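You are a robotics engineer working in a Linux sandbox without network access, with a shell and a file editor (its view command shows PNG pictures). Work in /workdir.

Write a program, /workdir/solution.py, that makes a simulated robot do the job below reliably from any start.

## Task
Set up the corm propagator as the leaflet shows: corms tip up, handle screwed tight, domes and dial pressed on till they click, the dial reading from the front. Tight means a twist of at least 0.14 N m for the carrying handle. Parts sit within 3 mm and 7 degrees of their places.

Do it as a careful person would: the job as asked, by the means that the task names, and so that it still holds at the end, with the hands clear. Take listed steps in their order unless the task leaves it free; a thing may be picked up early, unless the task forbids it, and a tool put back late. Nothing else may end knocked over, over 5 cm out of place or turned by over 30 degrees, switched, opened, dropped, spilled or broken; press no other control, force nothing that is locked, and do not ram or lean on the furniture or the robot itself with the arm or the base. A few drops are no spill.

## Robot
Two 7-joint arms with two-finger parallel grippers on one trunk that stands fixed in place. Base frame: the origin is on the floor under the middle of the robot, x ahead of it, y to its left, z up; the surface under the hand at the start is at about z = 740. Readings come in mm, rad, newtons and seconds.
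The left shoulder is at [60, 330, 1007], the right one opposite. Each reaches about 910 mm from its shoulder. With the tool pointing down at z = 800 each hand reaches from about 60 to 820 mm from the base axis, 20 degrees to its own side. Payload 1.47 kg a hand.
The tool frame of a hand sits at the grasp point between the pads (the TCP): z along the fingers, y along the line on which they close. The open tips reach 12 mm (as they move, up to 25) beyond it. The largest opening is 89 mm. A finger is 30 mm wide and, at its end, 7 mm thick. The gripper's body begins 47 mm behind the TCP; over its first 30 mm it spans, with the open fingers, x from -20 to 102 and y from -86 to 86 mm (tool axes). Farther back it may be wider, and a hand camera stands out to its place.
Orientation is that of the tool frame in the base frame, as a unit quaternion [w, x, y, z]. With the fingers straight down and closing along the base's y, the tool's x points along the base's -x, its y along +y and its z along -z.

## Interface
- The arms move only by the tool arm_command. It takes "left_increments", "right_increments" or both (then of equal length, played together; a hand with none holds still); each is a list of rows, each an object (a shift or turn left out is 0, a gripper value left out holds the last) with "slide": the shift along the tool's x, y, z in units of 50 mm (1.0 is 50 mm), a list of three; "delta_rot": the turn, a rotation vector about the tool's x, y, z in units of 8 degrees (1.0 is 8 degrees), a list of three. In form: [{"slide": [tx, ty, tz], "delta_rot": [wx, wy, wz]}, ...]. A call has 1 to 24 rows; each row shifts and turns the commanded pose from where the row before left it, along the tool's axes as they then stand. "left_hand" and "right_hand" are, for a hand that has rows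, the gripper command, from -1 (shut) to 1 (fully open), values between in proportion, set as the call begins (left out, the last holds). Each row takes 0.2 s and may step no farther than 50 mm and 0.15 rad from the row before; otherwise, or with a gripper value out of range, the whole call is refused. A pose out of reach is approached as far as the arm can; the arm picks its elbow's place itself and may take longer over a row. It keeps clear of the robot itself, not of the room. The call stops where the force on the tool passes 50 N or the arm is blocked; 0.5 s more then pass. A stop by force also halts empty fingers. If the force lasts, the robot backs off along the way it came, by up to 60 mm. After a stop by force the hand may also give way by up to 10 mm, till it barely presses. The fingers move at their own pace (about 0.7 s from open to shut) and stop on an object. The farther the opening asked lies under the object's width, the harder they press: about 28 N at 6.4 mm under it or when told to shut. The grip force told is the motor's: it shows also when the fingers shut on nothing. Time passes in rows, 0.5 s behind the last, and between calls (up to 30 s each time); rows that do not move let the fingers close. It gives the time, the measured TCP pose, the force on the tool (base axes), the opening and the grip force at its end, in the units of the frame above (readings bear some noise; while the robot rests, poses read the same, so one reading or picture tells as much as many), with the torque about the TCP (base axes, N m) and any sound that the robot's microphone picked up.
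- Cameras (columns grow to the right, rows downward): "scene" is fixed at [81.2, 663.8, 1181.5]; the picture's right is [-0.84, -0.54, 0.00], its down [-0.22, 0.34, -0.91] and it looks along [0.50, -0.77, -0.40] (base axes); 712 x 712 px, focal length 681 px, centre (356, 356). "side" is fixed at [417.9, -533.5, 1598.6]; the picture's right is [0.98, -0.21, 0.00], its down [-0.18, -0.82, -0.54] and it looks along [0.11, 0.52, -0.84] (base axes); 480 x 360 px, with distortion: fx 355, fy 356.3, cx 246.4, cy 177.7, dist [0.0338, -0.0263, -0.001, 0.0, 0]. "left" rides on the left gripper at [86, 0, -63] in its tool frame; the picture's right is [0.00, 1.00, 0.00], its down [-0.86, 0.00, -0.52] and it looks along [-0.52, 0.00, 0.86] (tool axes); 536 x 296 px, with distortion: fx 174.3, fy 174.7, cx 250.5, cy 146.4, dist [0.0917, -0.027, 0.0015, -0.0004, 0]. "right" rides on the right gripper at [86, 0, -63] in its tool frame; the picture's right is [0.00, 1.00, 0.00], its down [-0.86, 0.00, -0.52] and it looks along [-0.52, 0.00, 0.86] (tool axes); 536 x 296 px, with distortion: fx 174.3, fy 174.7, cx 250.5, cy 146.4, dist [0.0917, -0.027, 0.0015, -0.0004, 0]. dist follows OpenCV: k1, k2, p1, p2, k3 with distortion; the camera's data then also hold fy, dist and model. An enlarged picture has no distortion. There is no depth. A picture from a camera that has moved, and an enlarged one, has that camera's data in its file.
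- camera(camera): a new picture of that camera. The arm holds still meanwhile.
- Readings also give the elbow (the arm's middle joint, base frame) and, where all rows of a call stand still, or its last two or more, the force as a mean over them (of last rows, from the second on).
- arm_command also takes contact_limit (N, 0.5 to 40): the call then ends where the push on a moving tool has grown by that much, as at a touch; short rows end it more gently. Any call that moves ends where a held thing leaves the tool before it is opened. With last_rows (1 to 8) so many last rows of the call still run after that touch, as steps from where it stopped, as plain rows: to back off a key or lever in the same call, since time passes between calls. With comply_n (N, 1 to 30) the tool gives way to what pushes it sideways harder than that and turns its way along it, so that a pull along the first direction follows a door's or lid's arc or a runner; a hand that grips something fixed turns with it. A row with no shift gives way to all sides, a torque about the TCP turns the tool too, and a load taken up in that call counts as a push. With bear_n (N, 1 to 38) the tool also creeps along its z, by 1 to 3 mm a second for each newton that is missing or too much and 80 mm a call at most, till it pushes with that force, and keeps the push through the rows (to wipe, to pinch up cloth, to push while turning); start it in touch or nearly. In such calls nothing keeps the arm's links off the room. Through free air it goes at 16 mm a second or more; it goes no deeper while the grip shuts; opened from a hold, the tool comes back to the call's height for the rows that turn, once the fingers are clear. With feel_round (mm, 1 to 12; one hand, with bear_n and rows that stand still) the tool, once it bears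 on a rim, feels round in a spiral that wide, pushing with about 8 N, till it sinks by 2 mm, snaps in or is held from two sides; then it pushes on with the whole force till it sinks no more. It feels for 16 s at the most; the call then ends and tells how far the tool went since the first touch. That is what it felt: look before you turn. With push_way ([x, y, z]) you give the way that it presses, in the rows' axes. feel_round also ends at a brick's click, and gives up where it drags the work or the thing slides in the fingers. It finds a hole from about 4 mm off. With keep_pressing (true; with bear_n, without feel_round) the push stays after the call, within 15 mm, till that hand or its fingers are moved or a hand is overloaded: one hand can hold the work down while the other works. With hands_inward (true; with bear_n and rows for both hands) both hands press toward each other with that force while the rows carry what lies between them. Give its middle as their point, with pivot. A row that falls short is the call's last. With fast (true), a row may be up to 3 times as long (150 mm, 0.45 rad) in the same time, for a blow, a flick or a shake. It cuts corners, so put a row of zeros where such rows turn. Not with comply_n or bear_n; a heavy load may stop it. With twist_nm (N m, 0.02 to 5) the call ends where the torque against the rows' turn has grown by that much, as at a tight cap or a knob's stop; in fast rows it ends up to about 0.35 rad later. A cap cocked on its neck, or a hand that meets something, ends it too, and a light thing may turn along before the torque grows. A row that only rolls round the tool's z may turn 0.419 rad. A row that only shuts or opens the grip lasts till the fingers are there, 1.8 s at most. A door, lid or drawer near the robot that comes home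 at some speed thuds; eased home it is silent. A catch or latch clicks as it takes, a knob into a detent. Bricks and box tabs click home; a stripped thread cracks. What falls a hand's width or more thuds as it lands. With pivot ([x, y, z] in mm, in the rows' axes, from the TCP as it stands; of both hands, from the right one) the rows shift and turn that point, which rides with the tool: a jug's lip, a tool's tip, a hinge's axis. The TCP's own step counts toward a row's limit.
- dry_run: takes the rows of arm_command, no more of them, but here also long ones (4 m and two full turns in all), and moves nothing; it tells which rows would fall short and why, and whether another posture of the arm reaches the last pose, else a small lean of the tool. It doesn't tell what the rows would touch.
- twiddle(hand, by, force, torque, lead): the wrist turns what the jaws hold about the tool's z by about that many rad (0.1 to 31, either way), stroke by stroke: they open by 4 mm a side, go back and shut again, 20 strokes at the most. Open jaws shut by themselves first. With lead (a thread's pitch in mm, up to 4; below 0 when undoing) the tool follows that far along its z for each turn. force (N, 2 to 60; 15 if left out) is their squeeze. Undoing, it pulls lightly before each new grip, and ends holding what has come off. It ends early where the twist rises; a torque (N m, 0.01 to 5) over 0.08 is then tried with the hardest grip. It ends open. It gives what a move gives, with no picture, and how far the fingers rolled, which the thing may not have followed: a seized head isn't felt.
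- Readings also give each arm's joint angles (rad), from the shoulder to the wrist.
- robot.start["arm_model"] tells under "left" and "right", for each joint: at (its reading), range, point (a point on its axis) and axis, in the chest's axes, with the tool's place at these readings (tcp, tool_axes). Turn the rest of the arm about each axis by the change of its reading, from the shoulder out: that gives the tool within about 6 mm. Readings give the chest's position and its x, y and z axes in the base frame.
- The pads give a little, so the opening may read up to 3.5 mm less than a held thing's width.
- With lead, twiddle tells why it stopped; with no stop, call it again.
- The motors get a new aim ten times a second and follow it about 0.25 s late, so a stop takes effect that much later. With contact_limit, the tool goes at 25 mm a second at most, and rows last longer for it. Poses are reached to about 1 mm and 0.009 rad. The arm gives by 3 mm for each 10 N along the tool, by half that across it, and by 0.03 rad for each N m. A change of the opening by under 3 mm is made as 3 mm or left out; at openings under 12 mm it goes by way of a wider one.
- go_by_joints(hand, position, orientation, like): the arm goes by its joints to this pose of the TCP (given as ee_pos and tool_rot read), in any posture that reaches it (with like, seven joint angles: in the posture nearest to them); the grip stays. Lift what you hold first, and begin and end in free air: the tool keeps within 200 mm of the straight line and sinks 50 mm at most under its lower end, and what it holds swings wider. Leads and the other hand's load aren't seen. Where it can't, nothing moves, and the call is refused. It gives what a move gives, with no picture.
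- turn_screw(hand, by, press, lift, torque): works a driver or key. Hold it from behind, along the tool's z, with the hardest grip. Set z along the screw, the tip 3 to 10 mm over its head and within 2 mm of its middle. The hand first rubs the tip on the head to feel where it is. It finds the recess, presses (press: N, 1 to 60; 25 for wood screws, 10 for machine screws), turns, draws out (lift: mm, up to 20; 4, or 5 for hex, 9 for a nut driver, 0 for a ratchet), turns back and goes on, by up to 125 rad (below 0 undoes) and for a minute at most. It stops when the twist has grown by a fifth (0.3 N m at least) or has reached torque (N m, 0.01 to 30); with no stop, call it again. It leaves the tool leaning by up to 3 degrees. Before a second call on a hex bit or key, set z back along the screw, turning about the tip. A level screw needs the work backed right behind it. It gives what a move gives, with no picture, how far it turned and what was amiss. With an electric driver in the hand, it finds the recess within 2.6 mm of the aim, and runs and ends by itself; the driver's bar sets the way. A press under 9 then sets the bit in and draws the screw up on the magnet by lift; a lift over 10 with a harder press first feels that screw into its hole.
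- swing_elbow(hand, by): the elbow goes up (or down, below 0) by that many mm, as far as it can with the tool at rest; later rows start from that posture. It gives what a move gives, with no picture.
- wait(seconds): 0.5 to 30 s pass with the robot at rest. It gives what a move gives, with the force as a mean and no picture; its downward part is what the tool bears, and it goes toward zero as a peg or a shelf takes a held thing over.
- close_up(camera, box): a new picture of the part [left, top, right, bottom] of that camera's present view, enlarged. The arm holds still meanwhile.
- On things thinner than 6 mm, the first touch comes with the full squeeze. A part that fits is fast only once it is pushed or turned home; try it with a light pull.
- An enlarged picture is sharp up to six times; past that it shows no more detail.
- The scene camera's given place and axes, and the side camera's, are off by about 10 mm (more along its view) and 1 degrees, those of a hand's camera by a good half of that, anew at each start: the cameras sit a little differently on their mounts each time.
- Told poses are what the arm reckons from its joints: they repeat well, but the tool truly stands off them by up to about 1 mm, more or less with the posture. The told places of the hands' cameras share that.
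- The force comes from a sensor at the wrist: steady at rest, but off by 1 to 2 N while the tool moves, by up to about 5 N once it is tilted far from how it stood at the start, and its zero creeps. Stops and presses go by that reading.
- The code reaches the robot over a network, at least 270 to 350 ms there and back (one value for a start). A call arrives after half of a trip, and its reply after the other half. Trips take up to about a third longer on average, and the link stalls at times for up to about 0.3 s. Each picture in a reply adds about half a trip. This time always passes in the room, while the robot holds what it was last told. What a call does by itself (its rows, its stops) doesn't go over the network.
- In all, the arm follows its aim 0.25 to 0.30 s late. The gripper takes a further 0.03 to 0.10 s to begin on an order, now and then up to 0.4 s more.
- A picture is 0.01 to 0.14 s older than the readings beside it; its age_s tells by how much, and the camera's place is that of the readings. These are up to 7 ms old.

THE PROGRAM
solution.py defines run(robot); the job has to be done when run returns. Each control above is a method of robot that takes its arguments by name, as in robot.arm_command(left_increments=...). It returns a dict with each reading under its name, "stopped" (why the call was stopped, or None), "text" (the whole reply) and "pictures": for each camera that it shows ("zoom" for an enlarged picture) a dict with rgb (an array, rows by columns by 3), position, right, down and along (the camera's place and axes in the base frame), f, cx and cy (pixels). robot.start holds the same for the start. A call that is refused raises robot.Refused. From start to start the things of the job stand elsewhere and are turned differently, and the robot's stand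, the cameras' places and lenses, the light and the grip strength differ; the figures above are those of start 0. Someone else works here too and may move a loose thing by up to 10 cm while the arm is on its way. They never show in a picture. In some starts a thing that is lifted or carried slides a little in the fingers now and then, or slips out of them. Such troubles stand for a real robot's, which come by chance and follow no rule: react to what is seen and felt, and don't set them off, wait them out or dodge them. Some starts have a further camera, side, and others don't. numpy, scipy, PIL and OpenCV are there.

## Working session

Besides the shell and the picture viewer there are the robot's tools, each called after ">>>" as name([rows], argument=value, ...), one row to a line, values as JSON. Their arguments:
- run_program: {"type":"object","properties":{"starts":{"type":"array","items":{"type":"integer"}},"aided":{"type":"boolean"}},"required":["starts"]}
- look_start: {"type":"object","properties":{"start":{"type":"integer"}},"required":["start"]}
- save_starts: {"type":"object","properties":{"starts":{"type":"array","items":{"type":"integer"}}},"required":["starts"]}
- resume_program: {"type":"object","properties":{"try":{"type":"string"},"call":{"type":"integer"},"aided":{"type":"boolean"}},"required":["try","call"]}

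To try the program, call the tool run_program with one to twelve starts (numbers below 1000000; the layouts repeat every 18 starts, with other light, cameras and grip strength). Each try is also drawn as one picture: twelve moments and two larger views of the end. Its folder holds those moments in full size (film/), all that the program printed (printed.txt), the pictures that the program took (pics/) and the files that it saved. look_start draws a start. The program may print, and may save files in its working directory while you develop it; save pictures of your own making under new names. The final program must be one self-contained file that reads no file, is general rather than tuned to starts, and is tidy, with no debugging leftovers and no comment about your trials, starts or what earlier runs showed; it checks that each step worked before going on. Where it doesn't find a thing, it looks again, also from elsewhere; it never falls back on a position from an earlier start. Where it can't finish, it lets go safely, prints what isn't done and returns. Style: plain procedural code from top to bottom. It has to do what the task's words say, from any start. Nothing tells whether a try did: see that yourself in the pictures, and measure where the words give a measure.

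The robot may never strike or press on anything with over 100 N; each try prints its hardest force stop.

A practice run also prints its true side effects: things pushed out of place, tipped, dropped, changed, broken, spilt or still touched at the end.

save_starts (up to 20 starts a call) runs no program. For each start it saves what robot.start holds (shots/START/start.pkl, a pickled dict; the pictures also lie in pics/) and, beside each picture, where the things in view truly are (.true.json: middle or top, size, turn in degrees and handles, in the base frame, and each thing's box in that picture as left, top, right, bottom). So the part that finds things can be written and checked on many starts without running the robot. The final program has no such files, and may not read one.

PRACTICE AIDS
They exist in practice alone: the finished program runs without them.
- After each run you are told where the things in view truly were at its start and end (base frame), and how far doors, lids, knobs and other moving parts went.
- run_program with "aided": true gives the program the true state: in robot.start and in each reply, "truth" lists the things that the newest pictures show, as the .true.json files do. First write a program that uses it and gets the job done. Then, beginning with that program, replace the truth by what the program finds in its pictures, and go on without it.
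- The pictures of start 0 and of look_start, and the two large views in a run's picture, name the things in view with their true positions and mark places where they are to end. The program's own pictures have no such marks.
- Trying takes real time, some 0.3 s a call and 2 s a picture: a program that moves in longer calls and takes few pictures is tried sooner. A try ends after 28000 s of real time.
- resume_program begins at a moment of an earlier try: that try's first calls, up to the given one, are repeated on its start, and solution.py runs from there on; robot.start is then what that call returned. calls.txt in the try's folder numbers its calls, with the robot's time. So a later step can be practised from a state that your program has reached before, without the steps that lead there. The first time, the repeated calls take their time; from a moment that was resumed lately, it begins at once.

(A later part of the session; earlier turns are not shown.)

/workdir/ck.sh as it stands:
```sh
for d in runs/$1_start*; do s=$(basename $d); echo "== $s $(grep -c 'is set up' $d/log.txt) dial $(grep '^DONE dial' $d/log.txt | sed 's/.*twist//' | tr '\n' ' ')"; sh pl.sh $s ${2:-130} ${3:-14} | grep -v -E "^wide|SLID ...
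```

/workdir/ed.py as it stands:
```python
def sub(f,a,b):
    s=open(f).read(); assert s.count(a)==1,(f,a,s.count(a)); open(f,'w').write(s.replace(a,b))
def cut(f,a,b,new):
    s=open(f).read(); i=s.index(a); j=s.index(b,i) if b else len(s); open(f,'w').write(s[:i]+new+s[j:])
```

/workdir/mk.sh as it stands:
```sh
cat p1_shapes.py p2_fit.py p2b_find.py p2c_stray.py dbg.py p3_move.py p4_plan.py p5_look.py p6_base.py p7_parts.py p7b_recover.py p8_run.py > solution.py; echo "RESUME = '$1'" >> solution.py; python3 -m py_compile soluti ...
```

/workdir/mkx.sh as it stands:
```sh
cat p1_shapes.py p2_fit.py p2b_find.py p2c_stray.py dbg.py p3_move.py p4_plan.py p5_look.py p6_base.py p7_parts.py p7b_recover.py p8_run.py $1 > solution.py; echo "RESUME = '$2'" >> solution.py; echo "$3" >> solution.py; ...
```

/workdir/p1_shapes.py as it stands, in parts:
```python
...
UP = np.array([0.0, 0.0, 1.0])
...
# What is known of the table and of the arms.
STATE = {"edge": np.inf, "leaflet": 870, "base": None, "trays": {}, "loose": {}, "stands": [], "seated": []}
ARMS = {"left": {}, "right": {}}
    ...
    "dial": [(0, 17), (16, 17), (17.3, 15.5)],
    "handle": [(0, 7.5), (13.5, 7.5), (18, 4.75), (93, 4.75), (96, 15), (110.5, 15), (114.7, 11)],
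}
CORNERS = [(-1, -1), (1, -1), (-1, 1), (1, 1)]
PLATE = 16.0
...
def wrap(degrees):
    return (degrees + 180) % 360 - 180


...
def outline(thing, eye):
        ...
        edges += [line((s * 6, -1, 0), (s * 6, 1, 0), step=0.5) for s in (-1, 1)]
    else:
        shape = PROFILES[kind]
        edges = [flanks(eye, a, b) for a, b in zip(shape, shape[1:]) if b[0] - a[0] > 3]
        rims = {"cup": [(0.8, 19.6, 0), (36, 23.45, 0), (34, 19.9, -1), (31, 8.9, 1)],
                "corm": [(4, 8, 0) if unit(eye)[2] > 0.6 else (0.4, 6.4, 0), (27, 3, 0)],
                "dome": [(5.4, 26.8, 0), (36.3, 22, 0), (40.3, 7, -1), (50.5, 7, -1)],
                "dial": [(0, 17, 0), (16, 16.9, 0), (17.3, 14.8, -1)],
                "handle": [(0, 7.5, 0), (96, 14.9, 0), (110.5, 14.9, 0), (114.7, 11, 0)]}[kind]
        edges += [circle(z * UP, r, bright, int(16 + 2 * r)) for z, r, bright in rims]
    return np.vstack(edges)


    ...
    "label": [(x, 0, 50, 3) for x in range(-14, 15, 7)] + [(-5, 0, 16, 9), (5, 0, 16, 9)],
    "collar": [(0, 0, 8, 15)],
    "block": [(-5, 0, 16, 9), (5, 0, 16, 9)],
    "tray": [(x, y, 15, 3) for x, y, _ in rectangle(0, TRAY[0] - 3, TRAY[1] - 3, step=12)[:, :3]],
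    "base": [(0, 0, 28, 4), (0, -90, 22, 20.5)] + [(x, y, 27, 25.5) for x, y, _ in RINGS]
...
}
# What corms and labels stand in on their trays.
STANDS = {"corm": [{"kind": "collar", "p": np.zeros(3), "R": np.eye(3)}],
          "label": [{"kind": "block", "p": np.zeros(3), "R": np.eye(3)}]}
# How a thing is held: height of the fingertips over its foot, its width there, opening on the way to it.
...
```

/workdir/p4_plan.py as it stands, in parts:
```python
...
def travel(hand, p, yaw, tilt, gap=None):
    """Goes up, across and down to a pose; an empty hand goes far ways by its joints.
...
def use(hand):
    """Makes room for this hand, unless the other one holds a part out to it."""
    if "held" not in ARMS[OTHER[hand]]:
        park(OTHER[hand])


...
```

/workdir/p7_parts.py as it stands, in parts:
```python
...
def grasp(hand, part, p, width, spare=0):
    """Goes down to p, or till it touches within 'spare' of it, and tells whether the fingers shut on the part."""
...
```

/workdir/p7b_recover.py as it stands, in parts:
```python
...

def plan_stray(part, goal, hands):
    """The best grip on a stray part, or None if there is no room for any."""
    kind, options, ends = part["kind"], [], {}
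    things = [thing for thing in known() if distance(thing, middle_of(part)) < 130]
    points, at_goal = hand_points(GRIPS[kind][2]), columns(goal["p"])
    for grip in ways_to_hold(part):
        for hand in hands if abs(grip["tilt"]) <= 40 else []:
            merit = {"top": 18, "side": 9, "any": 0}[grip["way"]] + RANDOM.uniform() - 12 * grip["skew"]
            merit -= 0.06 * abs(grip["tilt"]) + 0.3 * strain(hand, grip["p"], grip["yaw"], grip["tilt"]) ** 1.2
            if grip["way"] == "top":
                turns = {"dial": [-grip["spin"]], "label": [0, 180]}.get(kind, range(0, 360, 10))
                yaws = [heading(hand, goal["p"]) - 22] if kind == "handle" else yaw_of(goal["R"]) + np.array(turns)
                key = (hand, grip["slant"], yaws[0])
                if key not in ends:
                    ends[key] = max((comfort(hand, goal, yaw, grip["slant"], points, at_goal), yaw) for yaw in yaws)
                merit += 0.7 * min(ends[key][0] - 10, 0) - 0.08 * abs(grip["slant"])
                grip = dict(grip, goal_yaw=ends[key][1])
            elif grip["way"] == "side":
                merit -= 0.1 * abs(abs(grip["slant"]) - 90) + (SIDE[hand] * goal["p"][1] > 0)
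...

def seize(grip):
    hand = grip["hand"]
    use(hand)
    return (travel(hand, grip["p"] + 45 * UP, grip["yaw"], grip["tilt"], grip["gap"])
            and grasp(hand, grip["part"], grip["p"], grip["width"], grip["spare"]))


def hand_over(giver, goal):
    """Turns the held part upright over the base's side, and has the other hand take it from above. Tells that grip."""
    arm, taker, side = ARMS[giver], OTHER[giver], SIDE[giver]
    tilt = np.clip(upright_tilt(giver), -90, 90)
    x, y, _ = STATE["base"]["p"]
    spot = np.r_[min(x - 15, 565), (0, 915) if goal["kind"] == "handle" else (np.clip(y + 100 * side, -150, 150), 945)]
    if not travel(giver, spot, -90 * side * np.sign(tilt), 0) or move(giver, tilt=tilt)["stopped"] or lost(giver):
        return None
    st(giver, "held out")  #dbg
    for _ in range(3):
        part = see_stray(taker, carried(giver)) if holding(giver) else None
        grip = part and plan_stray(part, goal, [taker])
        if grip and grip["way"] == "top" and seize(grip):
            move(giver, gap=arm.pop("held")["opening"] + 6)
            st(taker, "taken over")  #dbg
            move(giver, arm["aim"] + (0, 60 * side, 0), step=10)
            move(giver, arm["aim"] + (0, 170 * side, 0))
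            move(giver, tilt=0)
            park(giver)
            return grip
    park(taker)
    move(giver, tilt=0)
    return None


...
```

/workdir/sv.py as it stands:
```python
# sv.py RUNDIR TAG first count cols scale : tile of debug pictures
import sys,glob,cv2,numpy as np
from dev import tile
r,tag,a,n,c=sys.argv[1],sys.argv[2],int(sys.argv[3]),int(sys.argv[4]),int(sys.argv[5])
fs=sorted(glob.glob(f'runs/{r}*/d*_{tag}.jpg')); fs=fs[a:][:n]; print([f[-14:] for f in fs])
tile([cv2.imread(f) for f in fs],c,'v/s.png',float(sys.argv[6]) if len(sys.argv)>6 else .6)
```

>>> resume_program(try="050_start60", call=349)

```text
start 60: the program ran to its end; ended at 2272 s after 738 calls; force stops 0; side effects: none; picture: runs/054_start60/film.png
truly, at the start (base frame, mm): propagator base middle [586.0, -14.0, 756.0], turned -75.0 degrees; green cup middle [577.0, 315.0, 762.0], turned -90.0 degrees; dark corm middle [485.0, 348.0, 761.0], turned -90.0 degrees; black corm label middle [460.0, -235.0, 769.0], turned -90.0 degrees; green cup middle [577.0, 225.0, 762.0], turned -90.0 degrees; pale corm middle [485.0, 296.0, 761.0], turned -90.0 degrees; white corm label middle [503.0, -235.0, 769.0], turned -90.0 degrees; green cup middle [660.0, 315.0, 762.0], turned -90.0 degrees; dark corm middle [485.0, 192.0, 761.0], turned -90.0 degrees; black corm label middle [460.0, -300.0, 769.0], turned -90.0 degrees; green cup middle [647.0, 190.0, 762.0], turned -112.0 degrees; pale corm middle [485.0, 244.0, 761.0], turned -90.0 degrees; white corm label middle [503.0, -300.0, 769.0], turned -90.0 degrees; clear dome middle [577.0, -265.0, 770.0], turned -90.0 degrees; clear dome middle [577.0, -355.0, 770.0], turned -90.0 degrees; clear dome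 middle [667.0, -245.0, 770.0], turned -131.0 degrees
truly, at the end (base frame, mm): propagator base middle [538.0, 0.0, 756.0], turned -91.0 degrees; green cup middle [510.0, -44.0, 774.0], turned -71.0 degrees; dark corm middle [470.0, -385.0, 752.0], turned -159.0 degrees; black corm label middle [460.0, -235.0, 769.0], turned -90.0 degrees; green cup middle [595.0, 43.0, 774.0], turned 119.0 degrees; pale corm middle [511.0, -44.0, 798.0], turned -131.0 degrees; white corm label middle [503.0, -235.0, 769.0], turned -90.0 degrees; green cup middle [594.0, -47.0, 774.0], turned -1.0 degrees; dark corm middle [595.0, 43.0, 798.0], turned 159.0 degrees; black corm label middle [460.0, -300.0, 769.0], turned -90.0 degrees; green cup middle [512.0, 45.0, 774.0], turned -56.0 degrees; pale corm middle [594.0, -46.0, 798.0], turned 1.0 degrees; white corm label middle [503.0, -300.0, 769.0], turned -90.0 degrees; clear dome middle [577.0, -265.0, 770.0], turned -90.0 degrees; clear dome middle [577.0, -355.0, 770.0], turned -90.0 degrees; clear dome middle [667.0, -245.0, 770.0], turned -131.0 degrees
```

```bash
cd /workdir && grep -E "^=====|^hover|lift|STUCK|DONE|RETRY|fitted|Stopped|close|knocked|stray plan|^wide|put down|shut|bumped|LOST|PUT|held out|taken" runs/054_start60/log.txt | cut -c1-260
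```

```text
   knocked 821.4 [513.9, 44.7, 831.0] e [0.0, 0.0, 0.0] yaw 20.1 F [1.4, 0.0, 0.8] T [0.03, 0.15, -0.01] gap 0.0 21.3 j3,7 -0.007 -2.234 stopped in row 11 (left hand): the force on the tool changed by as much as was asked; the  []
DONE pale corm corm [593.34, -45.65, 780.17] yaw -90.87 lean 0.32 match 1.00/41 off [-0.1  0.8 -0.1] twist 0.0 True 
DONE dark corm corm [595.16, 42.67, 779.31] yaw -91.04 lean 0.44 match 0.97/39 off [-0.3 -0.1  0.1] twist 0.0 True 
DONE pale corm corm [510.89, -43.97, 780.23] yaw -90.97 lean 0.81 match 0.98/43 off [1.  0.9 0.1] twist 0.0 True 
DONE dark corm corm [510.86, 44.55, 778.59] yaw -91.14 lean 0.85 match 0.45/41 off [-0.8 -0.4 -0.1] twist 0.0 True 
close corm [506.66, 44.01, 782.4] yaw -100.80 lean 43.82 match 0.84/121 score 0.17 
===== dark corm [-45. -42.  41.] 896.1
wide [([516.0, 48.0, 795.0], 47, 0.17, 0.94), ([517.0, 48.0, 795.0], 42, 0.15, 0.88), ([516.0, 48.0, 794.0], 93, 0.14, 0.79)]
close corm [505.06, 42.66, 783.83] yaw -24.41 lean 48.43 match 1.00/110 score 0.22 
stray plan {'way': 'top', 'p': [529.8, 58.5, 813.1], 'yaw': 36.8, 'tilt': -23.0, 'slant': 25, 'spin': -46.0, 'width': 15.7, 'gap': 28, 'spare': 1, 'skew': 0.1, 'goal_yaw': -1.1, 'hand': 'left', 'merit': 6.2}
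   bumped 2.5 969.6 [530.0, 58.5, 815.6] e [0.0, 0.0, 0.0] yaw 37.0 F [2.0, -0.2, 1.0] T [0.06, 0.26, -0.1] gap 27.6 0.0 j3,7 0.019 -2.306 stopped in row 12 (left hand): the force on the tool changed by as much as was asked; the  []
DONE pale corm corm [593.23, -45.86, 779.99] yaw -90.90 lean 0.32 match 1.00/41 off [-0.   0.8 -0. ] twist 0.0 True 
DONE dark corm corm [595.39, 43.07, 779.14] yaw -90.96 lean 0.56 match 0.95/39 off [-0.3 -0.   0.1] twist 0.0 True 
DONE pale corm corm [511.05, -43.72, 780.09] yaw -91.06 lean 0.76 match 0.98/43 off [1.  0.8 0.1] twist 0.0 True 
===== dark corm [-45. -42.  41.] 1013.8
wide [([517.0, 47.0, 795.0], 88, 0.14, 0.81), ([517.0, 47.0, 795.0], 90, 0.12, 0.76), ([582.0, 44.0, 806.0], 72, 0.11, 0.77)]
close corm [502.59, 41.17, 787.89] yaw 88.24 lean 60.57 match 0.90/139 score 0.17 
stray plan {'p': [497.1, 40.9, 814.2], 'width': 16.6, 'gap': 25.6, 'way': 'any', 'yaw': 373.9, 'tilt': 0, 'spare': 5, 'skew': 0.2, 'hand': 'right', 'merit': -0.4}
   bumped 3.2 1101.5 [497.8, 41.0, 817.4] e [0.0, 0.0, 0.0] yaw 13.7 F [0.5, 0.8, 0.2] T [-0.11, 0.04, 0.01] gap 25.2 0.0 j3,7 0.281 -2.555 stopped in row 12 (right hand): the force on the tool changed by as much as was asked; the []
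   shut 1104.8 [497.7, 41.1, 817.7] e [-0.1, 0.1, -0.1] yaw 13.7 F [0.3, 0.8, 0.6] T [-0.12, 0.06, 0.02] gap 14.4 27.5 j3,7 0.281 -2.553  []
   lift corm load 0.30 1106.5 [497.7, 40.6, 825.9] e [-0.1, -0.4, 0.1] yaw 13.7 F [0.3, 0.5, -0.7] T [-0.08, 0.04, 0.0] gap 14.4 27.5 j3,7 0.284 -2.557  []
   lift corm load 0.10 1108.6 [498.0, 40.6, 847.6] e [0.2, -0.4, -0.2] yaw 13.7 F [0.6, 0.3, -0.5] T [-0.06, 0.08, 0.02] gap 14.4 27.5 j3,7 0.295 -2.566  []
put down [ 473. -355.  793.] 270 0 21.460987847119533
   put down 1123.9 [473.4, -355.0, 780.3] e [0.0, 0.0, 0.0] yaw -89.7 F [0.6, 0.7, -0.1] T [-0.11, 0.08, 0.01] gap 13.9 27.5 j3,7 -0.093 -1.662 stopped in row 13 (right hand): the force on the tool changed by as much as was asked; the []
DONE pale corm corm [593.97, -45.69, 779.82] yaw -90.98 lean 0.25 match 1.00/41 off [-0.1  0.6 -0. ] twist 0.0 True 
DONE dark corm corm [595.44, 43.13, 778.58] yaw -91.09 lean 0.45 match 0.97/39 off [-0.3 -0.   0.1] twist 0.0 True 
DONE pale corm corm [511.0, -44.16, 779.95] yaw -91.03 lean 0.62 match 1.00/42 off [1.  0.7 0.1] twist 0.0 True 
===== dark corm [-45. -42.  41.] 1163.2
wide [([469.0, -385.0, 751.0], 84, 0.62, 0.86), ([469.0, -385.0, 751.0], 85, 0.6, 0.86), ([469.0, -385.0, 751.0], 85, 0.6, 0.83)]
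close corm [464.48, -368.07, 751.44] yaw 11.44 lean 83.44 match 0.84/195 score 0.69 
stray plan {'p': [463.2, -363.3, 768.9], 'width': 16.0, 'gap': 25.0, 'way': 'side', 'yaw': -74.5, 'tilt': 1.6, 'slant': 85.0, 'spare': 5, 'skew': 0.0, 'hand': 'right', 'merit': 12.5}
   bumped 8.8 1235.4 [462.5, -362.5, 777.7] e [0.0, 0.0, 0.0] yaw -74.3 F [0.9, 0.5, 0.1] T [-0.04, 0.17, 0.01] gap 24.8 0.1 j3,7 -0.103 -1.887 stopped in row 10 (right hand): the force on the tool changed by as much as was asked; the []
DONE pale corm corm [593.85, -45.56, 779.87] yaw -91.11 lean 0.41 match 1.00/41 off [-0.2  0.6 -0.1] twist 0.0 True 
DONE dark corm corm [595.38, 43.2, 778.57] yaw -90.97 lean 0.43 match 0.97/39 off [-0.5 -0.   0.1] twist 0.0 True 
DONE pale corm corm [510.88, -43.99, 779.92] yaw -91.06 lean 0.76 match 0.98/43 off [1.  0.8 0.1] twist 0.0 True 
===== dark corm [-45. -42.  41.] 1273.7
wide [([469.0, -385.0, 751.0], 84, 0.64, 0.89), ([470.0, -385.0, 751.0], 85, 0.6, 0.88), ([470.0, -385.0, 750.0], 72, 0.58, 0.89)]
close corm [464.86, -368.39, 751.33] yaw 16.78 lean 82.62 match 0.79/196 score 0.66 
stray plan {'p': [463.5, -363.4, 768.7], 'width': 15.9, 'gap': 24.9, 'way': 'side', 'yaw': -74.4, 'tilt': 2.4, 'slant': 85.0, 'spare': 5, 'skew': 0.0, 'hand': 'right', 'merit': 11.5}
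   bumped 9.8 1343.8 [463.5, -363.5, 778.5] e [0.0, 0.0, 0.0] yaw -74.2 F [0.6, 0.4, 0.9] T [-0.08, 0.15, 0.0] gap 25.2 0.4 j3,7 -0.094 -1.861 stopped in row 10 (right hand): the force on the tool changed by as much as was asked; the []
DONE pale corm corm [593.89, -45.65, 780.18] yaw -91.09 lean 0.15 match 1.00/41 off [-0.2  0.7  0. ] twist 0.0 True 
DONE dark corm corm [595.22, 42.99, 778.74] yaw -90.99 lean 0.55 match 0.97/39 off [-0.4 -0.   0.1] twist 0.0 True 
DONE pale corm corm [511.11, -44.36, 780.06] yaw -91.03 lean 0.77 match 0.97/43 off [0.9 0.8 0.1] twist 0.0 True 
===== dark corm [-45. -42.  41.] 1382.1
wide [([469.0, -384.0, 751.0], 85, 0.64, 0.84), ([469.0, -385.0, 751.0], 85, 0.58, 0.87), ([470.0, -385.0, 750.0], 86, 0.61, 0.83)]
close corm [464.91, -368.09, 751.38] yaw 43.36 lean 84.50 match 0.80/195 score 0.67 
stray plan {'p': [463.7, -363.6, 768.9], 'width': 15.9, 'gap': 24.9, 'way': 'side', 'yaw': -74.7, 'tilt': 0.5, 'slant': 85.0, 'spare': 5, 'skew': 0.0, 'hand': 'right', 'merit': 12.3}
   bumped 9.5 1453.1 [464.0, -362.9, 778.4] e [0.0, 0.0, 0.0] yaw -74.6 F [0.6, 0.7, 0.4] T [-0.07, 0.12, 0.0] gap 24.8 0.2 j3,7 -0.079 -1.923 stopped in row 10 (right hand): the force on the tool changed by as much as was asked; the []
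DONE pale corm corm [593.8, -45.95, 779.89] yaw -91.07 lean 0.44 match 1.00/41 off [-0.1  0.6 -0.1] twist 0.0 True 
DONE dark corm corm [595.04, 43.18, 778.83] yaw -91.03 lean 0.58 match 0.95/39 off [-0.5  0.1  0.1] twist 0.0 True 
DONE pale corm corm [511.23, -43.79, 779.74] yaw -91.08 lean 0.47 match 1.00/43 off [1.1 0.8 0.1] twist 0.0 True 
===== dark corm [-45. -42.  41.] 1492.9
wide [([469.0, -385.0, 751.0], 75, 0.6, 0.92), ([469.0, -384.0, 751.0], 77, 0.69, 0.83), ([469.0, -385.0, 751.0], 86, 0.6, 0.87)]
close corm [464.86, -368.04, 751.57] yaw -163.26 lean 84.94 match 0.82/194 score 0.72 
stray plan {'p': [463.7, -363.7, 769.2], 'width': 16.0, 'gap': 25.0, 'way': 'side', 'yaw': -74.6, 'tilt': 0.1, 'slant': 85.0, 'spare': 5, 'skew': 0.0, 'hand': 'right', 'merit': 12.8}
   bumped 9.6 1561.6 [463.8, -364.2, 778.8] e [0.0, 0.0, 0.0] yaw -75.0 F [0.4, 0.4, 0.9] T [-0.03, 0.07, 0.0] gap 25.2 0.4 j3,7 -0.113 -1.932 stopped in row 10 (right hand): the force on the tool changed by as much as was asked; the []
DONE pale corm corm [593.63, -45.57, 779.95] yaw -91.01 lean 0.31 match 1.00/41 off [-0.2  0.6 -0. ] twist 0.0 True 
DONE dark corm corm [595.45, 42.87, 778.7] yaw -91.05 lean 0.50 match 0.97/39 off [-0.3 -0.1  0.1] twist 0.0 True 
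DONE pale corm corm [510.98, -44.14, 780.04] yaw -91.14 lean 0.64 match 1.00/42 off [1.  0.8 0.1] twist 0.0 True 
===== dark corm [-45. -42.  41.] 1600.4
wide [([469.0, -384.0, 751.0], 86, 0.63, 0.87), ([469.0, -385.0, 749.0], 74, 0.59, 0.85), ([470.0, -385.0, 751.0], 85, 0.58, 0.84)]
close corm [464.87, -368.15, 751.22] yaw -174.33 lean 84.80 match 0.83/194 score 0.65 
stray plan {'p': [463.6, -363.8, 768.8], 'width': 16.0, 'gap': 25.0, 'way': 'side', 'yaw': -74.4, 'tilt': 0.2, 'slant': 85.0, 'spare': 5, 'skew': 0.0, 'hand': 'right', 'merit': 12.3}
   bumped 9.6 1669.7 [464.6, -362.9, 778.4] e [0.0, 0.0, 0.0] yaw -74.3 F [0.4, 0.8, 0.5] T [-0.03, 0.15, -0.01] gap 24.8 0.4 j3,7 -0.106 -1.948 stopped in row 10 (right hand): the force on the tool changed by as much as was asked; the []
DONE pale corm corm [593.93, -45.88, 779.75] yaw -91.05 lean 0.38 match 1.00/41 off [0.  0.6 0. ] twist 0.0 True 
DONE dark corm corm [595.44, 43.14, 778.5] yaw -91.01 lean 0.50 match 0.95/39 off [-0.4  0.   0.1] twist 0.0 True 
DONE pale corm corm [511.09, -43.81, 780.18] yaw -91.09 lean 0.52 match 1.00/43 off [0.9 0.8 0. ] twist 0.0 True 
===== dark corm [-45. -42.  41.] 1710.8
wide [([470.0, -385.0, 751.0], 85, 0.62, 0.9), ([470.0, -385.0, 751.0], 84, 0.52, 0.93), ([469.0, -384.0, 751.0], 87, 0.61, 0.82)]
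close corm [465.18, -368.25, 750.93] yaw 12.40 lean 83.77 match 0.81/196 score 0.63 
stray plan {'p': [463.9, -363.6, 768.4], 'width': 16.0, 'gap': 25.0, 'way': 'side', 'yaw': -74.5, 'tilt': 1.2, 'slant': 85.0, 'spare': 5, 'skew': 0.0, 'hand': 'right', 'merit': 11.5}
   bumped 10.5 1784.9 [463.8, -364.1, 778.9] e [0.0, 0.0, 0.0] yaw -74.4 F [0.5, 0.5, 1.4] T [-0.1, 0.07, 0.01] gap 25.2 0.2 j3,7 -0.113 -1.909 stopped in row 10 (right hand): the force on the tool changed by as much as was asked; the []
DONE pale corm corm [593.76, -45.6, 779.6] yaw -91.04 lean 0.40 match 1.00/41 off [-0.2  0.5 -0. ] twist 0.0 True 
DONE dark corm corm [595.41, 42.94, 779.04] yaw -90.96 lean 0.45 match 0.97/39 off [-0.4 -0.   0.1] twist 0.0 True 
DONE pale corm corm [510.85, -44.22, 780.03] yaw -91.06 lean 0.85 match 0.98/43 off [0.9 0.8 0. ] twist 0.0 True 
===== dark corm [-45. -42.  41.] 1824.7
wide [([470.0, -384.0, 750.0], 73, 0.59, 0.92), ([469.0, -384.0, 752.0], 84, 0.6, 0.85), ([470.0, -384.0, 751.0], 86, 0.58, 0.8)]
close corm [464.89, -368.44, 751.35] yaw -36.51 lean 82.76 match 0.83/196 score 0.72 
stray plan {'p': [463.4, -363.5, 768.8], 'width': 15.9, 'gap': 24.9, 'way': 'side', 'yaw': -73.4, 'tilt': 2.2, 'slant': 85.0, 'spare': 5, 'skew': 0.0, 'hand': 'right', 'merit': 11.8}
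   bumped 9.6 1894.8 [463.2, -362.9, 778.4] e [0.0, 0.0, 0.0] yaw -73.2 F [0.1, 0.5, 1.0] T [-0.06, 0.03, -0.01] gap 24.8 0.0 j3,7 -0.101 -1.88 stopped in row 10 (right hand): the force on the tool changed by as much as was asked; the []
DONE pale corm corm [593.89, -45.82, 779.9] yaw -91.03 lean 0.35 match 1.00/41 off [-0.2  0.6 -0. ] twist 0.0 True 
DONE dark corm corm [595.6, 43.24, 778.73] yaw -91.08 lean 0.44 match 0.97/39 off [-0.3 -0.   0.1] twist 0.0 True 
DONE pale corm corm [511.08, -43.82, 780.01] yaw -91.09 lean 0.55 match 1.00/43 off [1.  0.9 0.1] twist 0.0 True 
===== dark corm [-45. -42.  41.] 1933.2
wide [([469.0, -385.0, 750.0], 85, 0.62, 0.82), ([470.0, -385.0, 750.0], 84, 0.61, 0.83), ([469.0, -384.0, 751.0], 85, 0.62, 0.81)]
close corm [464.87, -368.8, 751.04] yaw 7.26 lean 84.09 match 0.82/196 score 0.70 
stray plan {'p': [463.6, -364.2, 768.6], 'width': 16.0, 'gap': 25.0, 'way': 'side', 'yaw': -74.0, 'tilt': 0.9, 'slant': 85.0, 'spare': 5, 'skew': 0.0, 'hand': 'right', 'merit': 11.8}
   bumped 10.2 2006.1 [463.5, -364.6, 778.8] e [0.0, 0.0, 0.0] yaw -74.0 F [0.0, 0.3, 1.0] T [-0.06, 0.03, -0.01] gap 24.8 0.2 j3,7 -0.084 -1.923 stopped in row 9 (right hand): the force on the tool changed by as much as was asked; the  []
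DONE pale corm corm [594.26, -45.76, 780.01] yaw -90.99 lean 0.32 match 1.00/42 off [-0.1  0.6 -0. ] twist 0.0 True 
DONE dark corm corm [595.23, 42.87, 778.77] yaw -91.06 lean 0.47 match 0.97/39 off [-0.5 -0.   0.1] twist 0.0 True 
DONE pale corm corm [510.84, -43.95, 779.93] yaw -91.04 lean 0.58 match 1.00/43 off [0.9 0.8 0.1] twist 0.0 True 
===== dark corm [-45. -42.  41.] 2045.9
wide [([469.0, -384.0, 752.0], 87, 0.63, 0.84), ([470.0, -385.0, 751.0], 82, 0.56, 0.88), ([470.0, -384.0, 751.0], 86, 0.58, 0.83)]
close corm [464.85, -368.38, 751.38] yaw 10.91 lean 83.38 match 0.83/195 score 0.70 
stray plan {'p': [463.5, -363.6, 768.8], 'width': 15.9, 'gap': 24.9, 'way': 'side', 'yaw': -74.4, 'tilt': 1.6, 'slant': 85.0, 'spare': 5, 'skew': 0.0, 'hand': 'right', 'merit': 12.7}
   bumped 9.8 2113.6 [464.1, -363.8, 778.6] e [0.0, 0.0, 0.0] yaw -74.5 F [0.3, 0.5, 1.1] T [-0.08, 0.1, -0.01] gap 25.2 0.0 j3,7 -0.124 -1.895 stopped in row 10 (right hand): the force on the tool changed by as much as was asked; the []
DONE pale corm corm [593.94, -45.69, 779.69] yaw -91.00 lean 0.28 match 1.00/41 off [-0.2  0.6 -0.1] twist 0.0 True 
DONE dark corm corm [595.55, 42.91, 778.93] yaw -90.97 lean 0.38 match 0.97/39 off [-0.4 -0.   0.1] twist 0.0 True 
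DONE pale corm corm [510.93, -43.68, 780.0] yaw -91.11 lean 0.65 match 0.98/43 off [1.  0.8 0. ] twist 0.0 True 
===== dark corm [-45. -42.  41.] 2151.9
wide [([469.0, -385.0, 750.0], 75, 0.63, 0.84), ([469.0, -385.0, 751.0], 85, 0.62, 0.84), ([469.0, -385.0, 750.0], 85, 0.57, 0.84)]
close corm [465.04, -368.35, 751.53] yaw -179.48 lean 84.94 match 0.81/195 score 0.72 
stray plan {'p': [463.8, -364.0, 769.1], 'width': 16.0, 'gap': 25.0, 'way': 'side', 'yaw': -74.6, 'tilt': 0.1, 'slant': 85.0, 'spare': 5, 'skew': 0.0, 'hand': 'right', 'merit': 12.5}
   bumped 10.0 2224.8 [464.2, -364.7, 779.1] e [0.0, 0.0, 0.0] yaw -74.9 F [0.6, 0.4, 1.2] T [-0.05, 0.08, 0.01] gap 24.4 0.0 j3,7 -0.112 -1.944 stopped in row 9 (right hand): the force on the tool changed by as much as was asked; the  []
DONE pale corm corm [593.82, -45.82, 779.74] yaw -91.04 lean 0.36 match 1.00/41 off [-0.1  0.6 -0. ] twist 0.0 True 
DONE dark corm corm [595.5, 43.04, 778.51] yaw -90.98 lean 0.44 match 0.97/39 off [-0.3 -0.   0.1] twist 0.0 True 
DONE pale corm corm [511.11, -44.2, 780.13] yaw -91.06 lean 0.87 match 0.98/43 off [1.  0.7 0.1] twist 0.0 True 
Stopped: a dark corm couldn't be fitted
```

```bash
cd /workdir && python3 sv.py 054 close 9 3 2 1.0; grep "^hover handle" runs/050_start60/log.txt | cut -c1-120
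```

```text
['d039_close.jpg', 'd040_close.jpg', 'd041_close.jpg']
hover handle 0.77 handle [454.69, -384.59, 744.0] yaw -90.00 lean 0.00 match 0.94/203 moved [-0.2 -0.1 -0. ] 
```

View /workdir/v/s.png

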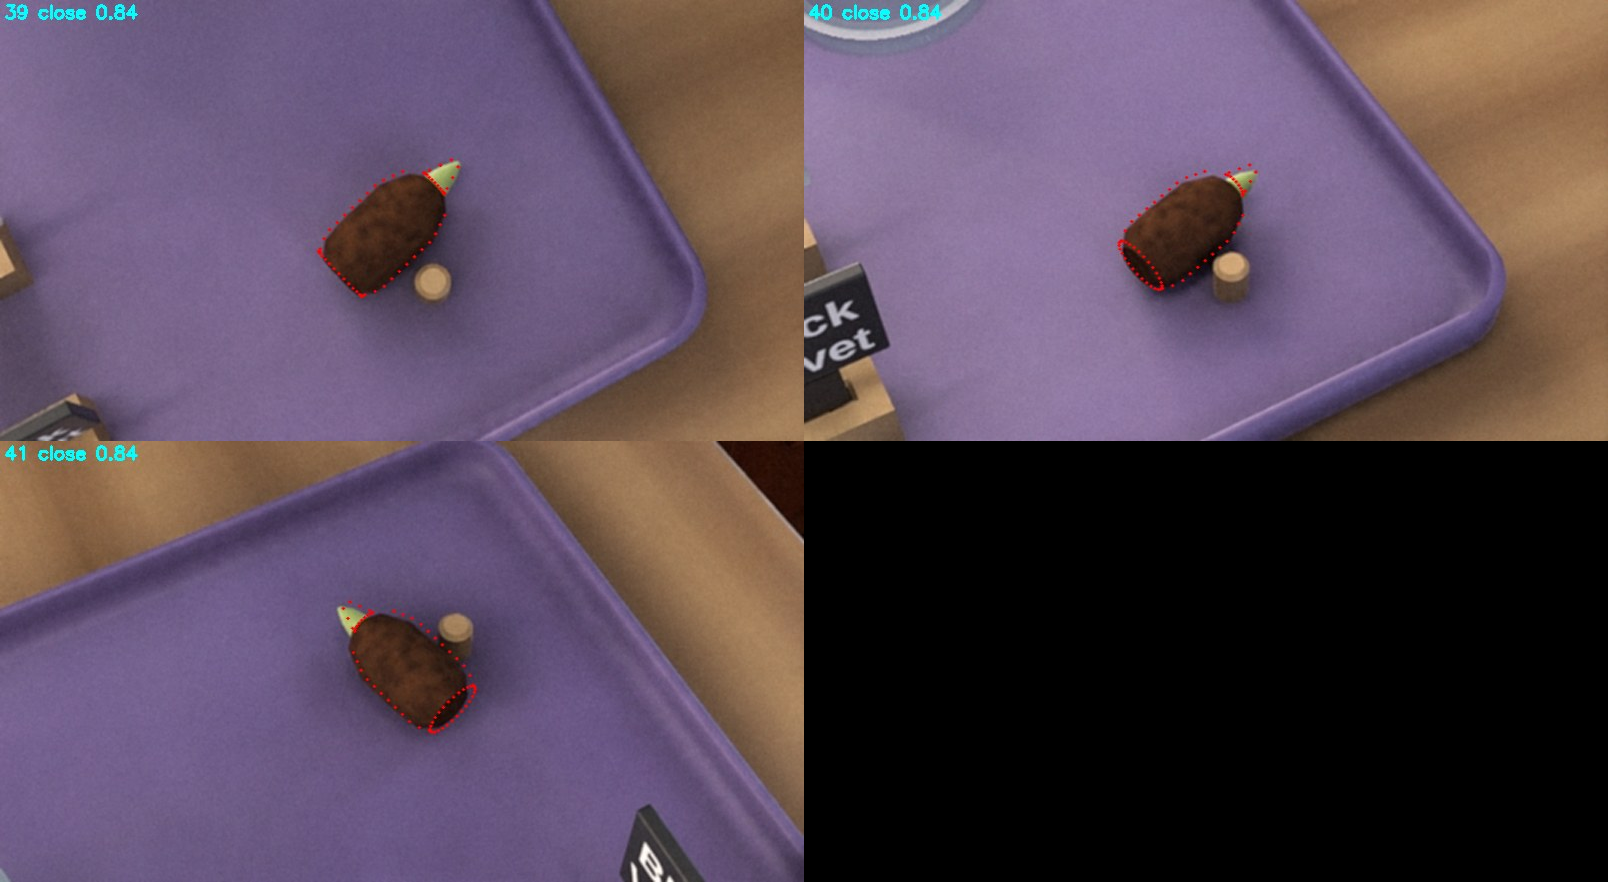

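```bash
cd /workdir && python3 - <<'E'
from ed import *
sub('p1_shapes.py','''(110.5, 15), (114.7, 11)],
}''','''(110.5, 15), (114.7, 11)],
    "peg": [(0, 3.7), (12, 3.7)],
}''')
sub('p1_shapes.py','''(110.5, 14.9, 0), (114.7, 11, 0)]}[kind]''','''(110.5, 14.9, 0), (114.7, 11, 0)],
                "peg": [(12, 3.7, 0)]}[kind]''')
sub('p1_shapes.py','''    "collar": [(0, 0, 8, 15)],
''','''    "collar": [(0, 0, 8, 15)],
    "peg": [(0, 0, 12, 3.7)],
''')
sub('p1_shapes.py','''# What corms and labels stand in on their trays.
STANDS = {"corm": [{"kind": "collar", "p": np.zeros(3), "R": np.eye(3)}],
          "label": [{"kind": "block", "p": np.zeros(3), "R": np.eye(3)}]}''','''# What keeps a part upright on its tray.
STANDS = {kind: [{"kind": stand, "p": np.zeros(3), "R": np.eye(3)}]
          for kind, stand in (("corm", "collar"), ("label", "block"), ("handle", "peg"))}''')
sub('p1_shapes.py','''"stands": [], "seated": []}''','''"stands": [], "seated": [],
         "missed": []}''')
sub('p7b_recover.py','''            if grip["way"] == "top":
                turns =''','''            merit -= 10 * sum(alike(grip, missed) for missed in STATE["missed"])
            if grip["way"] == "top":
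                turns =''')
sub('p7b_recover.py','''def plan_stray(''','''def alike(grip, other):
    return np.linalg.norm(grip["p"] - other["p"]) < 12 and abs(wrap(2 * (grip["yaw"] - other["yaw"]))) < 50


def plan_stray(''')
cut('p7b_recover.py','def seize','def hand_over','''def seize(grip):
    """Tries a grip on a stray part; one that fails is noted, so that the next try goes another way."""
    hand = grip["hand"]
    use(hand)
    if (travel(hand, grip["p"] + 45 * UP, grip["yaw"], grip["tilt"], grip["gap"])
            and grasp(hand, grip["part"], grip["p"], grip["width"], grip["spare"])):
        return True
    STATE["missed"].append(grip)
    return False


''')
E
cat > x42.py <<'E'
_seats = seats
def seats():
    todo = _seats()
    STATE["seated"] = todo[:9]
    return todo
E
awk '$2>1123 && $2<1135' runs/054_start60/calls.txt; sh mkx.sh x42.py 050_start60/cp_10.pkl "ASTRAY=(473,-355,780); STOP=10"
```

```text
503 1123.9 s arm_command
504 1125.4 s arm_command
505 1127.6 s arm_command
506 1130.3 s arm_command
507 1132.7 s go_by_joints
508 1134.1 s arm_command
```

>>> resume_program(try="054_start60", call=506)

```text
start 60: the program ran to its end; ended at 1704 s after 281 calls; force stops 0; side effects: none; picture: runs/055_start60/film.png
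truly, at the start (base frame, mm): propagator base middle [586.0, -14.0, 756.0], turned -75.0 degrees; green cup middle [577.0, 315.0, 762.0], turned -90.0 degrees; dark corm middle [485.0, 348.0, 761.0], turned -90.0 degrees; black corm label middle [460.0, -235.0, 769.0], turned -90.0 degrees; green cup middle [577.0, 225.0, 762.0], turned -90.0 degrees; pale corm middle [485.0, 296.0, 761.0], turned -90.0 degrees; white corm label middle [503.0, -235.0, 769.0], turned -90.0 degrees; green cup middle [660.0, 315.0, 762.0], turned -90.0 degrees; dark corm middle [485.0, 192.0, 761.0], turned -90.0 degrees; black corm label middle [460.0, -300.0, 769.0], turned -90.0 degrees; green cup middle [647.0, 190.0, 762.0], turned -112.0 degrees; pale corm middle [485.0, 244.0, 761.0], turned -90.0 degrees; white corm label middle [503.0, -300.0, 769.0], turned -90.0 degrees; clear dome middle [577.0, -265.0, 770.0], turned -90.0 degrees; clear dome middle [577.0, -355.0, 770.0], turned -90.0 degrees; clear dome middle [667.0, -245.0, 770.0], turned -131.0 degrees
truly, at the end (base frame, mm): propagator base middle [538.0, 0.0, 756.0], turned -91.0 degrees; green cup middle [510.0, -44.0, 774.0], turned -71.0 degrees; dark corm middle [512.0, 44.0, 798.0], turned 84.0 degrees; black corm label middle [458.0, -234.0, 769.0], turned -90.0 degrees; green cup middle [595.0, 43.0, 774.0], turned 119.0 degrees; pale corm middle [511.0, -44.0, 798.0], turned -131.0 degrees; white corm label middle [501.0, -235.0, 769.0], turned -90.0 degrees; green cup middle [594.0, -47.0, 774.0], turned -1.0 degrees; dark corm middle [595.0, 43.0, 798.0], turned 159.0 degrees; black corm label middle [458.0, -300.0, 769.0], turned -90.0 degrees; green cup middle [512.0, 45.0, 774.0], turned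 -56.0 degrees; pale corm middle [594.0, -46.0, 798.0], turned 1.0 degrees; white corm label middle [501.0, -300.0, 769.0], turned -90.0 degrees; clear dome middle [575.0, -265.0, 770.0], turned -90.0 degrees; clear dome middle [574.0, -355.0, 770.0], turned -90.0 degrees; clear dome middle [665.0, -246.0, 770.0], turned -132.0 degrees
```

```bash
cd /workdir && grep -E "^=====|^hover|STUCK|RETRY|fitted|Stopped|close|knocked|stray plan|put down|shut|bumped|LOST|PUT|held out|taken" runs/055_start60/log.txt | cut -c1-200
```

```text
===== dark corm [-45. -42.  41.] 1131.8
close corm [465.15, -368.34, 751.19] yaw -173.96 lean 84.53 match 0.82/195 score 0.69 
stray plan {'p': [463.9, -363.9, 768.8], 'width': 16.0, 'gap': 25.0, 'way': 'side', 'yaw': -74.8, 'tilt': 0.5, 'slant': 85.0, 'spare': 5, 'skew': 0.0, 'hand': 'right', 'merit': 12.8}
   bumped 10.2 1201.2 [464.6, -363.3, 779.0] e [0.0, 0.0, 0.0] yaw -74.5 F [0.5, 0.9, 0.7] T [-0.12, 0.11, 0.0] gap 24.8 0.0 j3,7 -0.115 -1.93 stopped in row 10 (right hand): the force on the tool cha
===== dark corm [-45. -42.  41.] 1240.2
close corm [465.04, -368.77, 750.96] yaw -169.49 lean 84.07 match 0.83/195 score 0.66 
stray plan {'p': [469.6, -385.1, 770.7], 'width': 15.9, 'gap': 24.9, 'way': 'any', 'yaw': -74.5, 'tilt': 0, 'spare': 5, 'skew': 0.0, 'hand': 'right', 'merit': 3.9}
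   bumped 8.4 1309.7 [469.6, -386.1, 779.1] e [0.0, 0.0, 0.0] yaw -74.5 F [1.0, 0.5, 0.4] T [-0.07, 0.15, 0.0] gap 25.2 0.1 j3,7 -0.124 -2.004 stopped in row 10 (right hand): the force on the tool cha
===== dark corm [-45. -42.  41.] 1348.4
close corm [465.07, -368.45, 750.96] yaw 7.50 lean 83.90 match 0.86/196 score 0.71 
stray plan {'p': [474.8, -404.0, 770.7], 'width': 12.1, 'gap': 21.1, 'way': 'any', 'yaw': -74.7, 'tilt': 0, 'spare': 5, 'skew': 0.1, 'hand': 'right', 'merit': 3.6}
   shut 1419.5 [474.4, -404.2, 770.8] e [-0.4, -0.2, 0.1] yaw -74.7 F [0.3, 0.2, -0.1] T [-0.05, 0.03, 0.01] gap 12.4 27.8 j3,7 -0.145 -2.072  []
put down [ 473. -385.  784.] 270 0 23.378374285682167
   put down 1431.1 [473.2, -383.5, 771.2] e [0.0, 0.0, 0.0] yaw -89.8 F [0.4, 0.7, 1.1] T [-0.14, 0.12, 0.01] gap 12.4 28.1 j3,7 -0.197 -1.77 stopped in row 14 (right hand): the force on the tool chan
===== dark corm [-45. -42.  41.] 1469.0
close corm [470.57, -346.11, 751.54] yaw 4.44 lean 84.90 match 0.90/187 score 0.72 
stray plan {'p': [470.7, -341.6, 769.1], 'width': 16.0, 'gap': 25.0, 'way': 'side', 'yaw': -91.5, 'tilt': 0.1, 'slant': 85.0, 'spare': 5, 'skew': 0.0, 'hand': 'right', 'merit': 12.5}
   shut 1539.7 [470.2, -341.8, 769.3] e [-0.5, -0.2, 0.2] yaw -91.5 F [0.8, 1.1, 0.8] T [-0.18, 0.13, 0.0] gap 15.1 27.8 j3,7 -0.026 -1.587  []
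   held out 1557.8 [537.8, -100.7, 945.1] e [-0.3, -0.0, 0.1] yaw -270.0 F [6.1, 2.2, -2.6] T [0.35, 0.06, 0.91] gap 15.1 28.1 j3,7 0.079 0.646  []
close corm [537.34, -81.53, 946.46] yaw -127.57 lean 3.25 match 0.98/142 score 0.42 
stray plan {'way': 'top', 'p': [537.6, -78.9, 985.1], 'yaw': 85.2, 'tilt': -8.2, 'slant': -5, 'spin': 147.3, 'width': 15.7, 'gap': 28, 'spare': 1, 'skew': 0.0, 'goal_yaw': 99.0, 'hand': 'left', 'merit
   shut 1592.1 [537.4, -78.9, 984.6] e [-0.2, 0.0, -0.5] yaw 85.2 F [2.4, 0.3, -0.1] T [-0.04, 0.3, -0.08] gap 15.6 27.6 j3,7 0.056 -1.016  []
   taken over 1593.8 [537.3, -78.9, 984.6] e [-0.3, 0.0, -0.5] yaw 85.2 F [2.1, 0.2, -0.2] T [-0.04, 0.26, -0.07] gap 15.6 27.9 j3,7 0.056 -1.016  []
Stopped: dev stop
```

```bash
cd /workdir && mkdir -p bak7 && cp p*.py dbg.py bak7/ && sed -i "s/is set up/are fitted/" ck.sh && sh mk.sh && cat pl.sh
```

```text
grep -E "FORCED|OUT OF|LOST|PUT BACK|^wide \[|^close |stray plan|bumped|taken over|^put down|regrip|RETRY|DONE.*False|SWING REF|SLID|Stopped|Not done" runs/$1/log.txt | sed -e 's/ e \[[^]]*\]//' -e 's/ T \[[^]]*\]//' -e 's/j3,7.*//' -e 's/np.float64//g' -e "s/'//g" -e 's/spin: [-0-9.]*, //' -e 's/spare: [0-9]*, //' -e 's/^\(wide \[([^)]*)\).*/\1/' -e 's/yaw [-0-9.]* //g' -e 's/{p: [^]]*\], //' -e 's/ p: [^]]*\],//' -e 's/gap: [0-9.]*, //' -e 's/skew: [0-9.]*, //' -e 's/goal_yaw: [-0-9.]*, //' -e 's/\.0,/,/g' | grep -v FORCED | awk '/^RETRY/{r++;next} {if(r)print "RETRY x" r; r=0; print}' | head -${3:-50} | cut -c1-${2:-150}
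```

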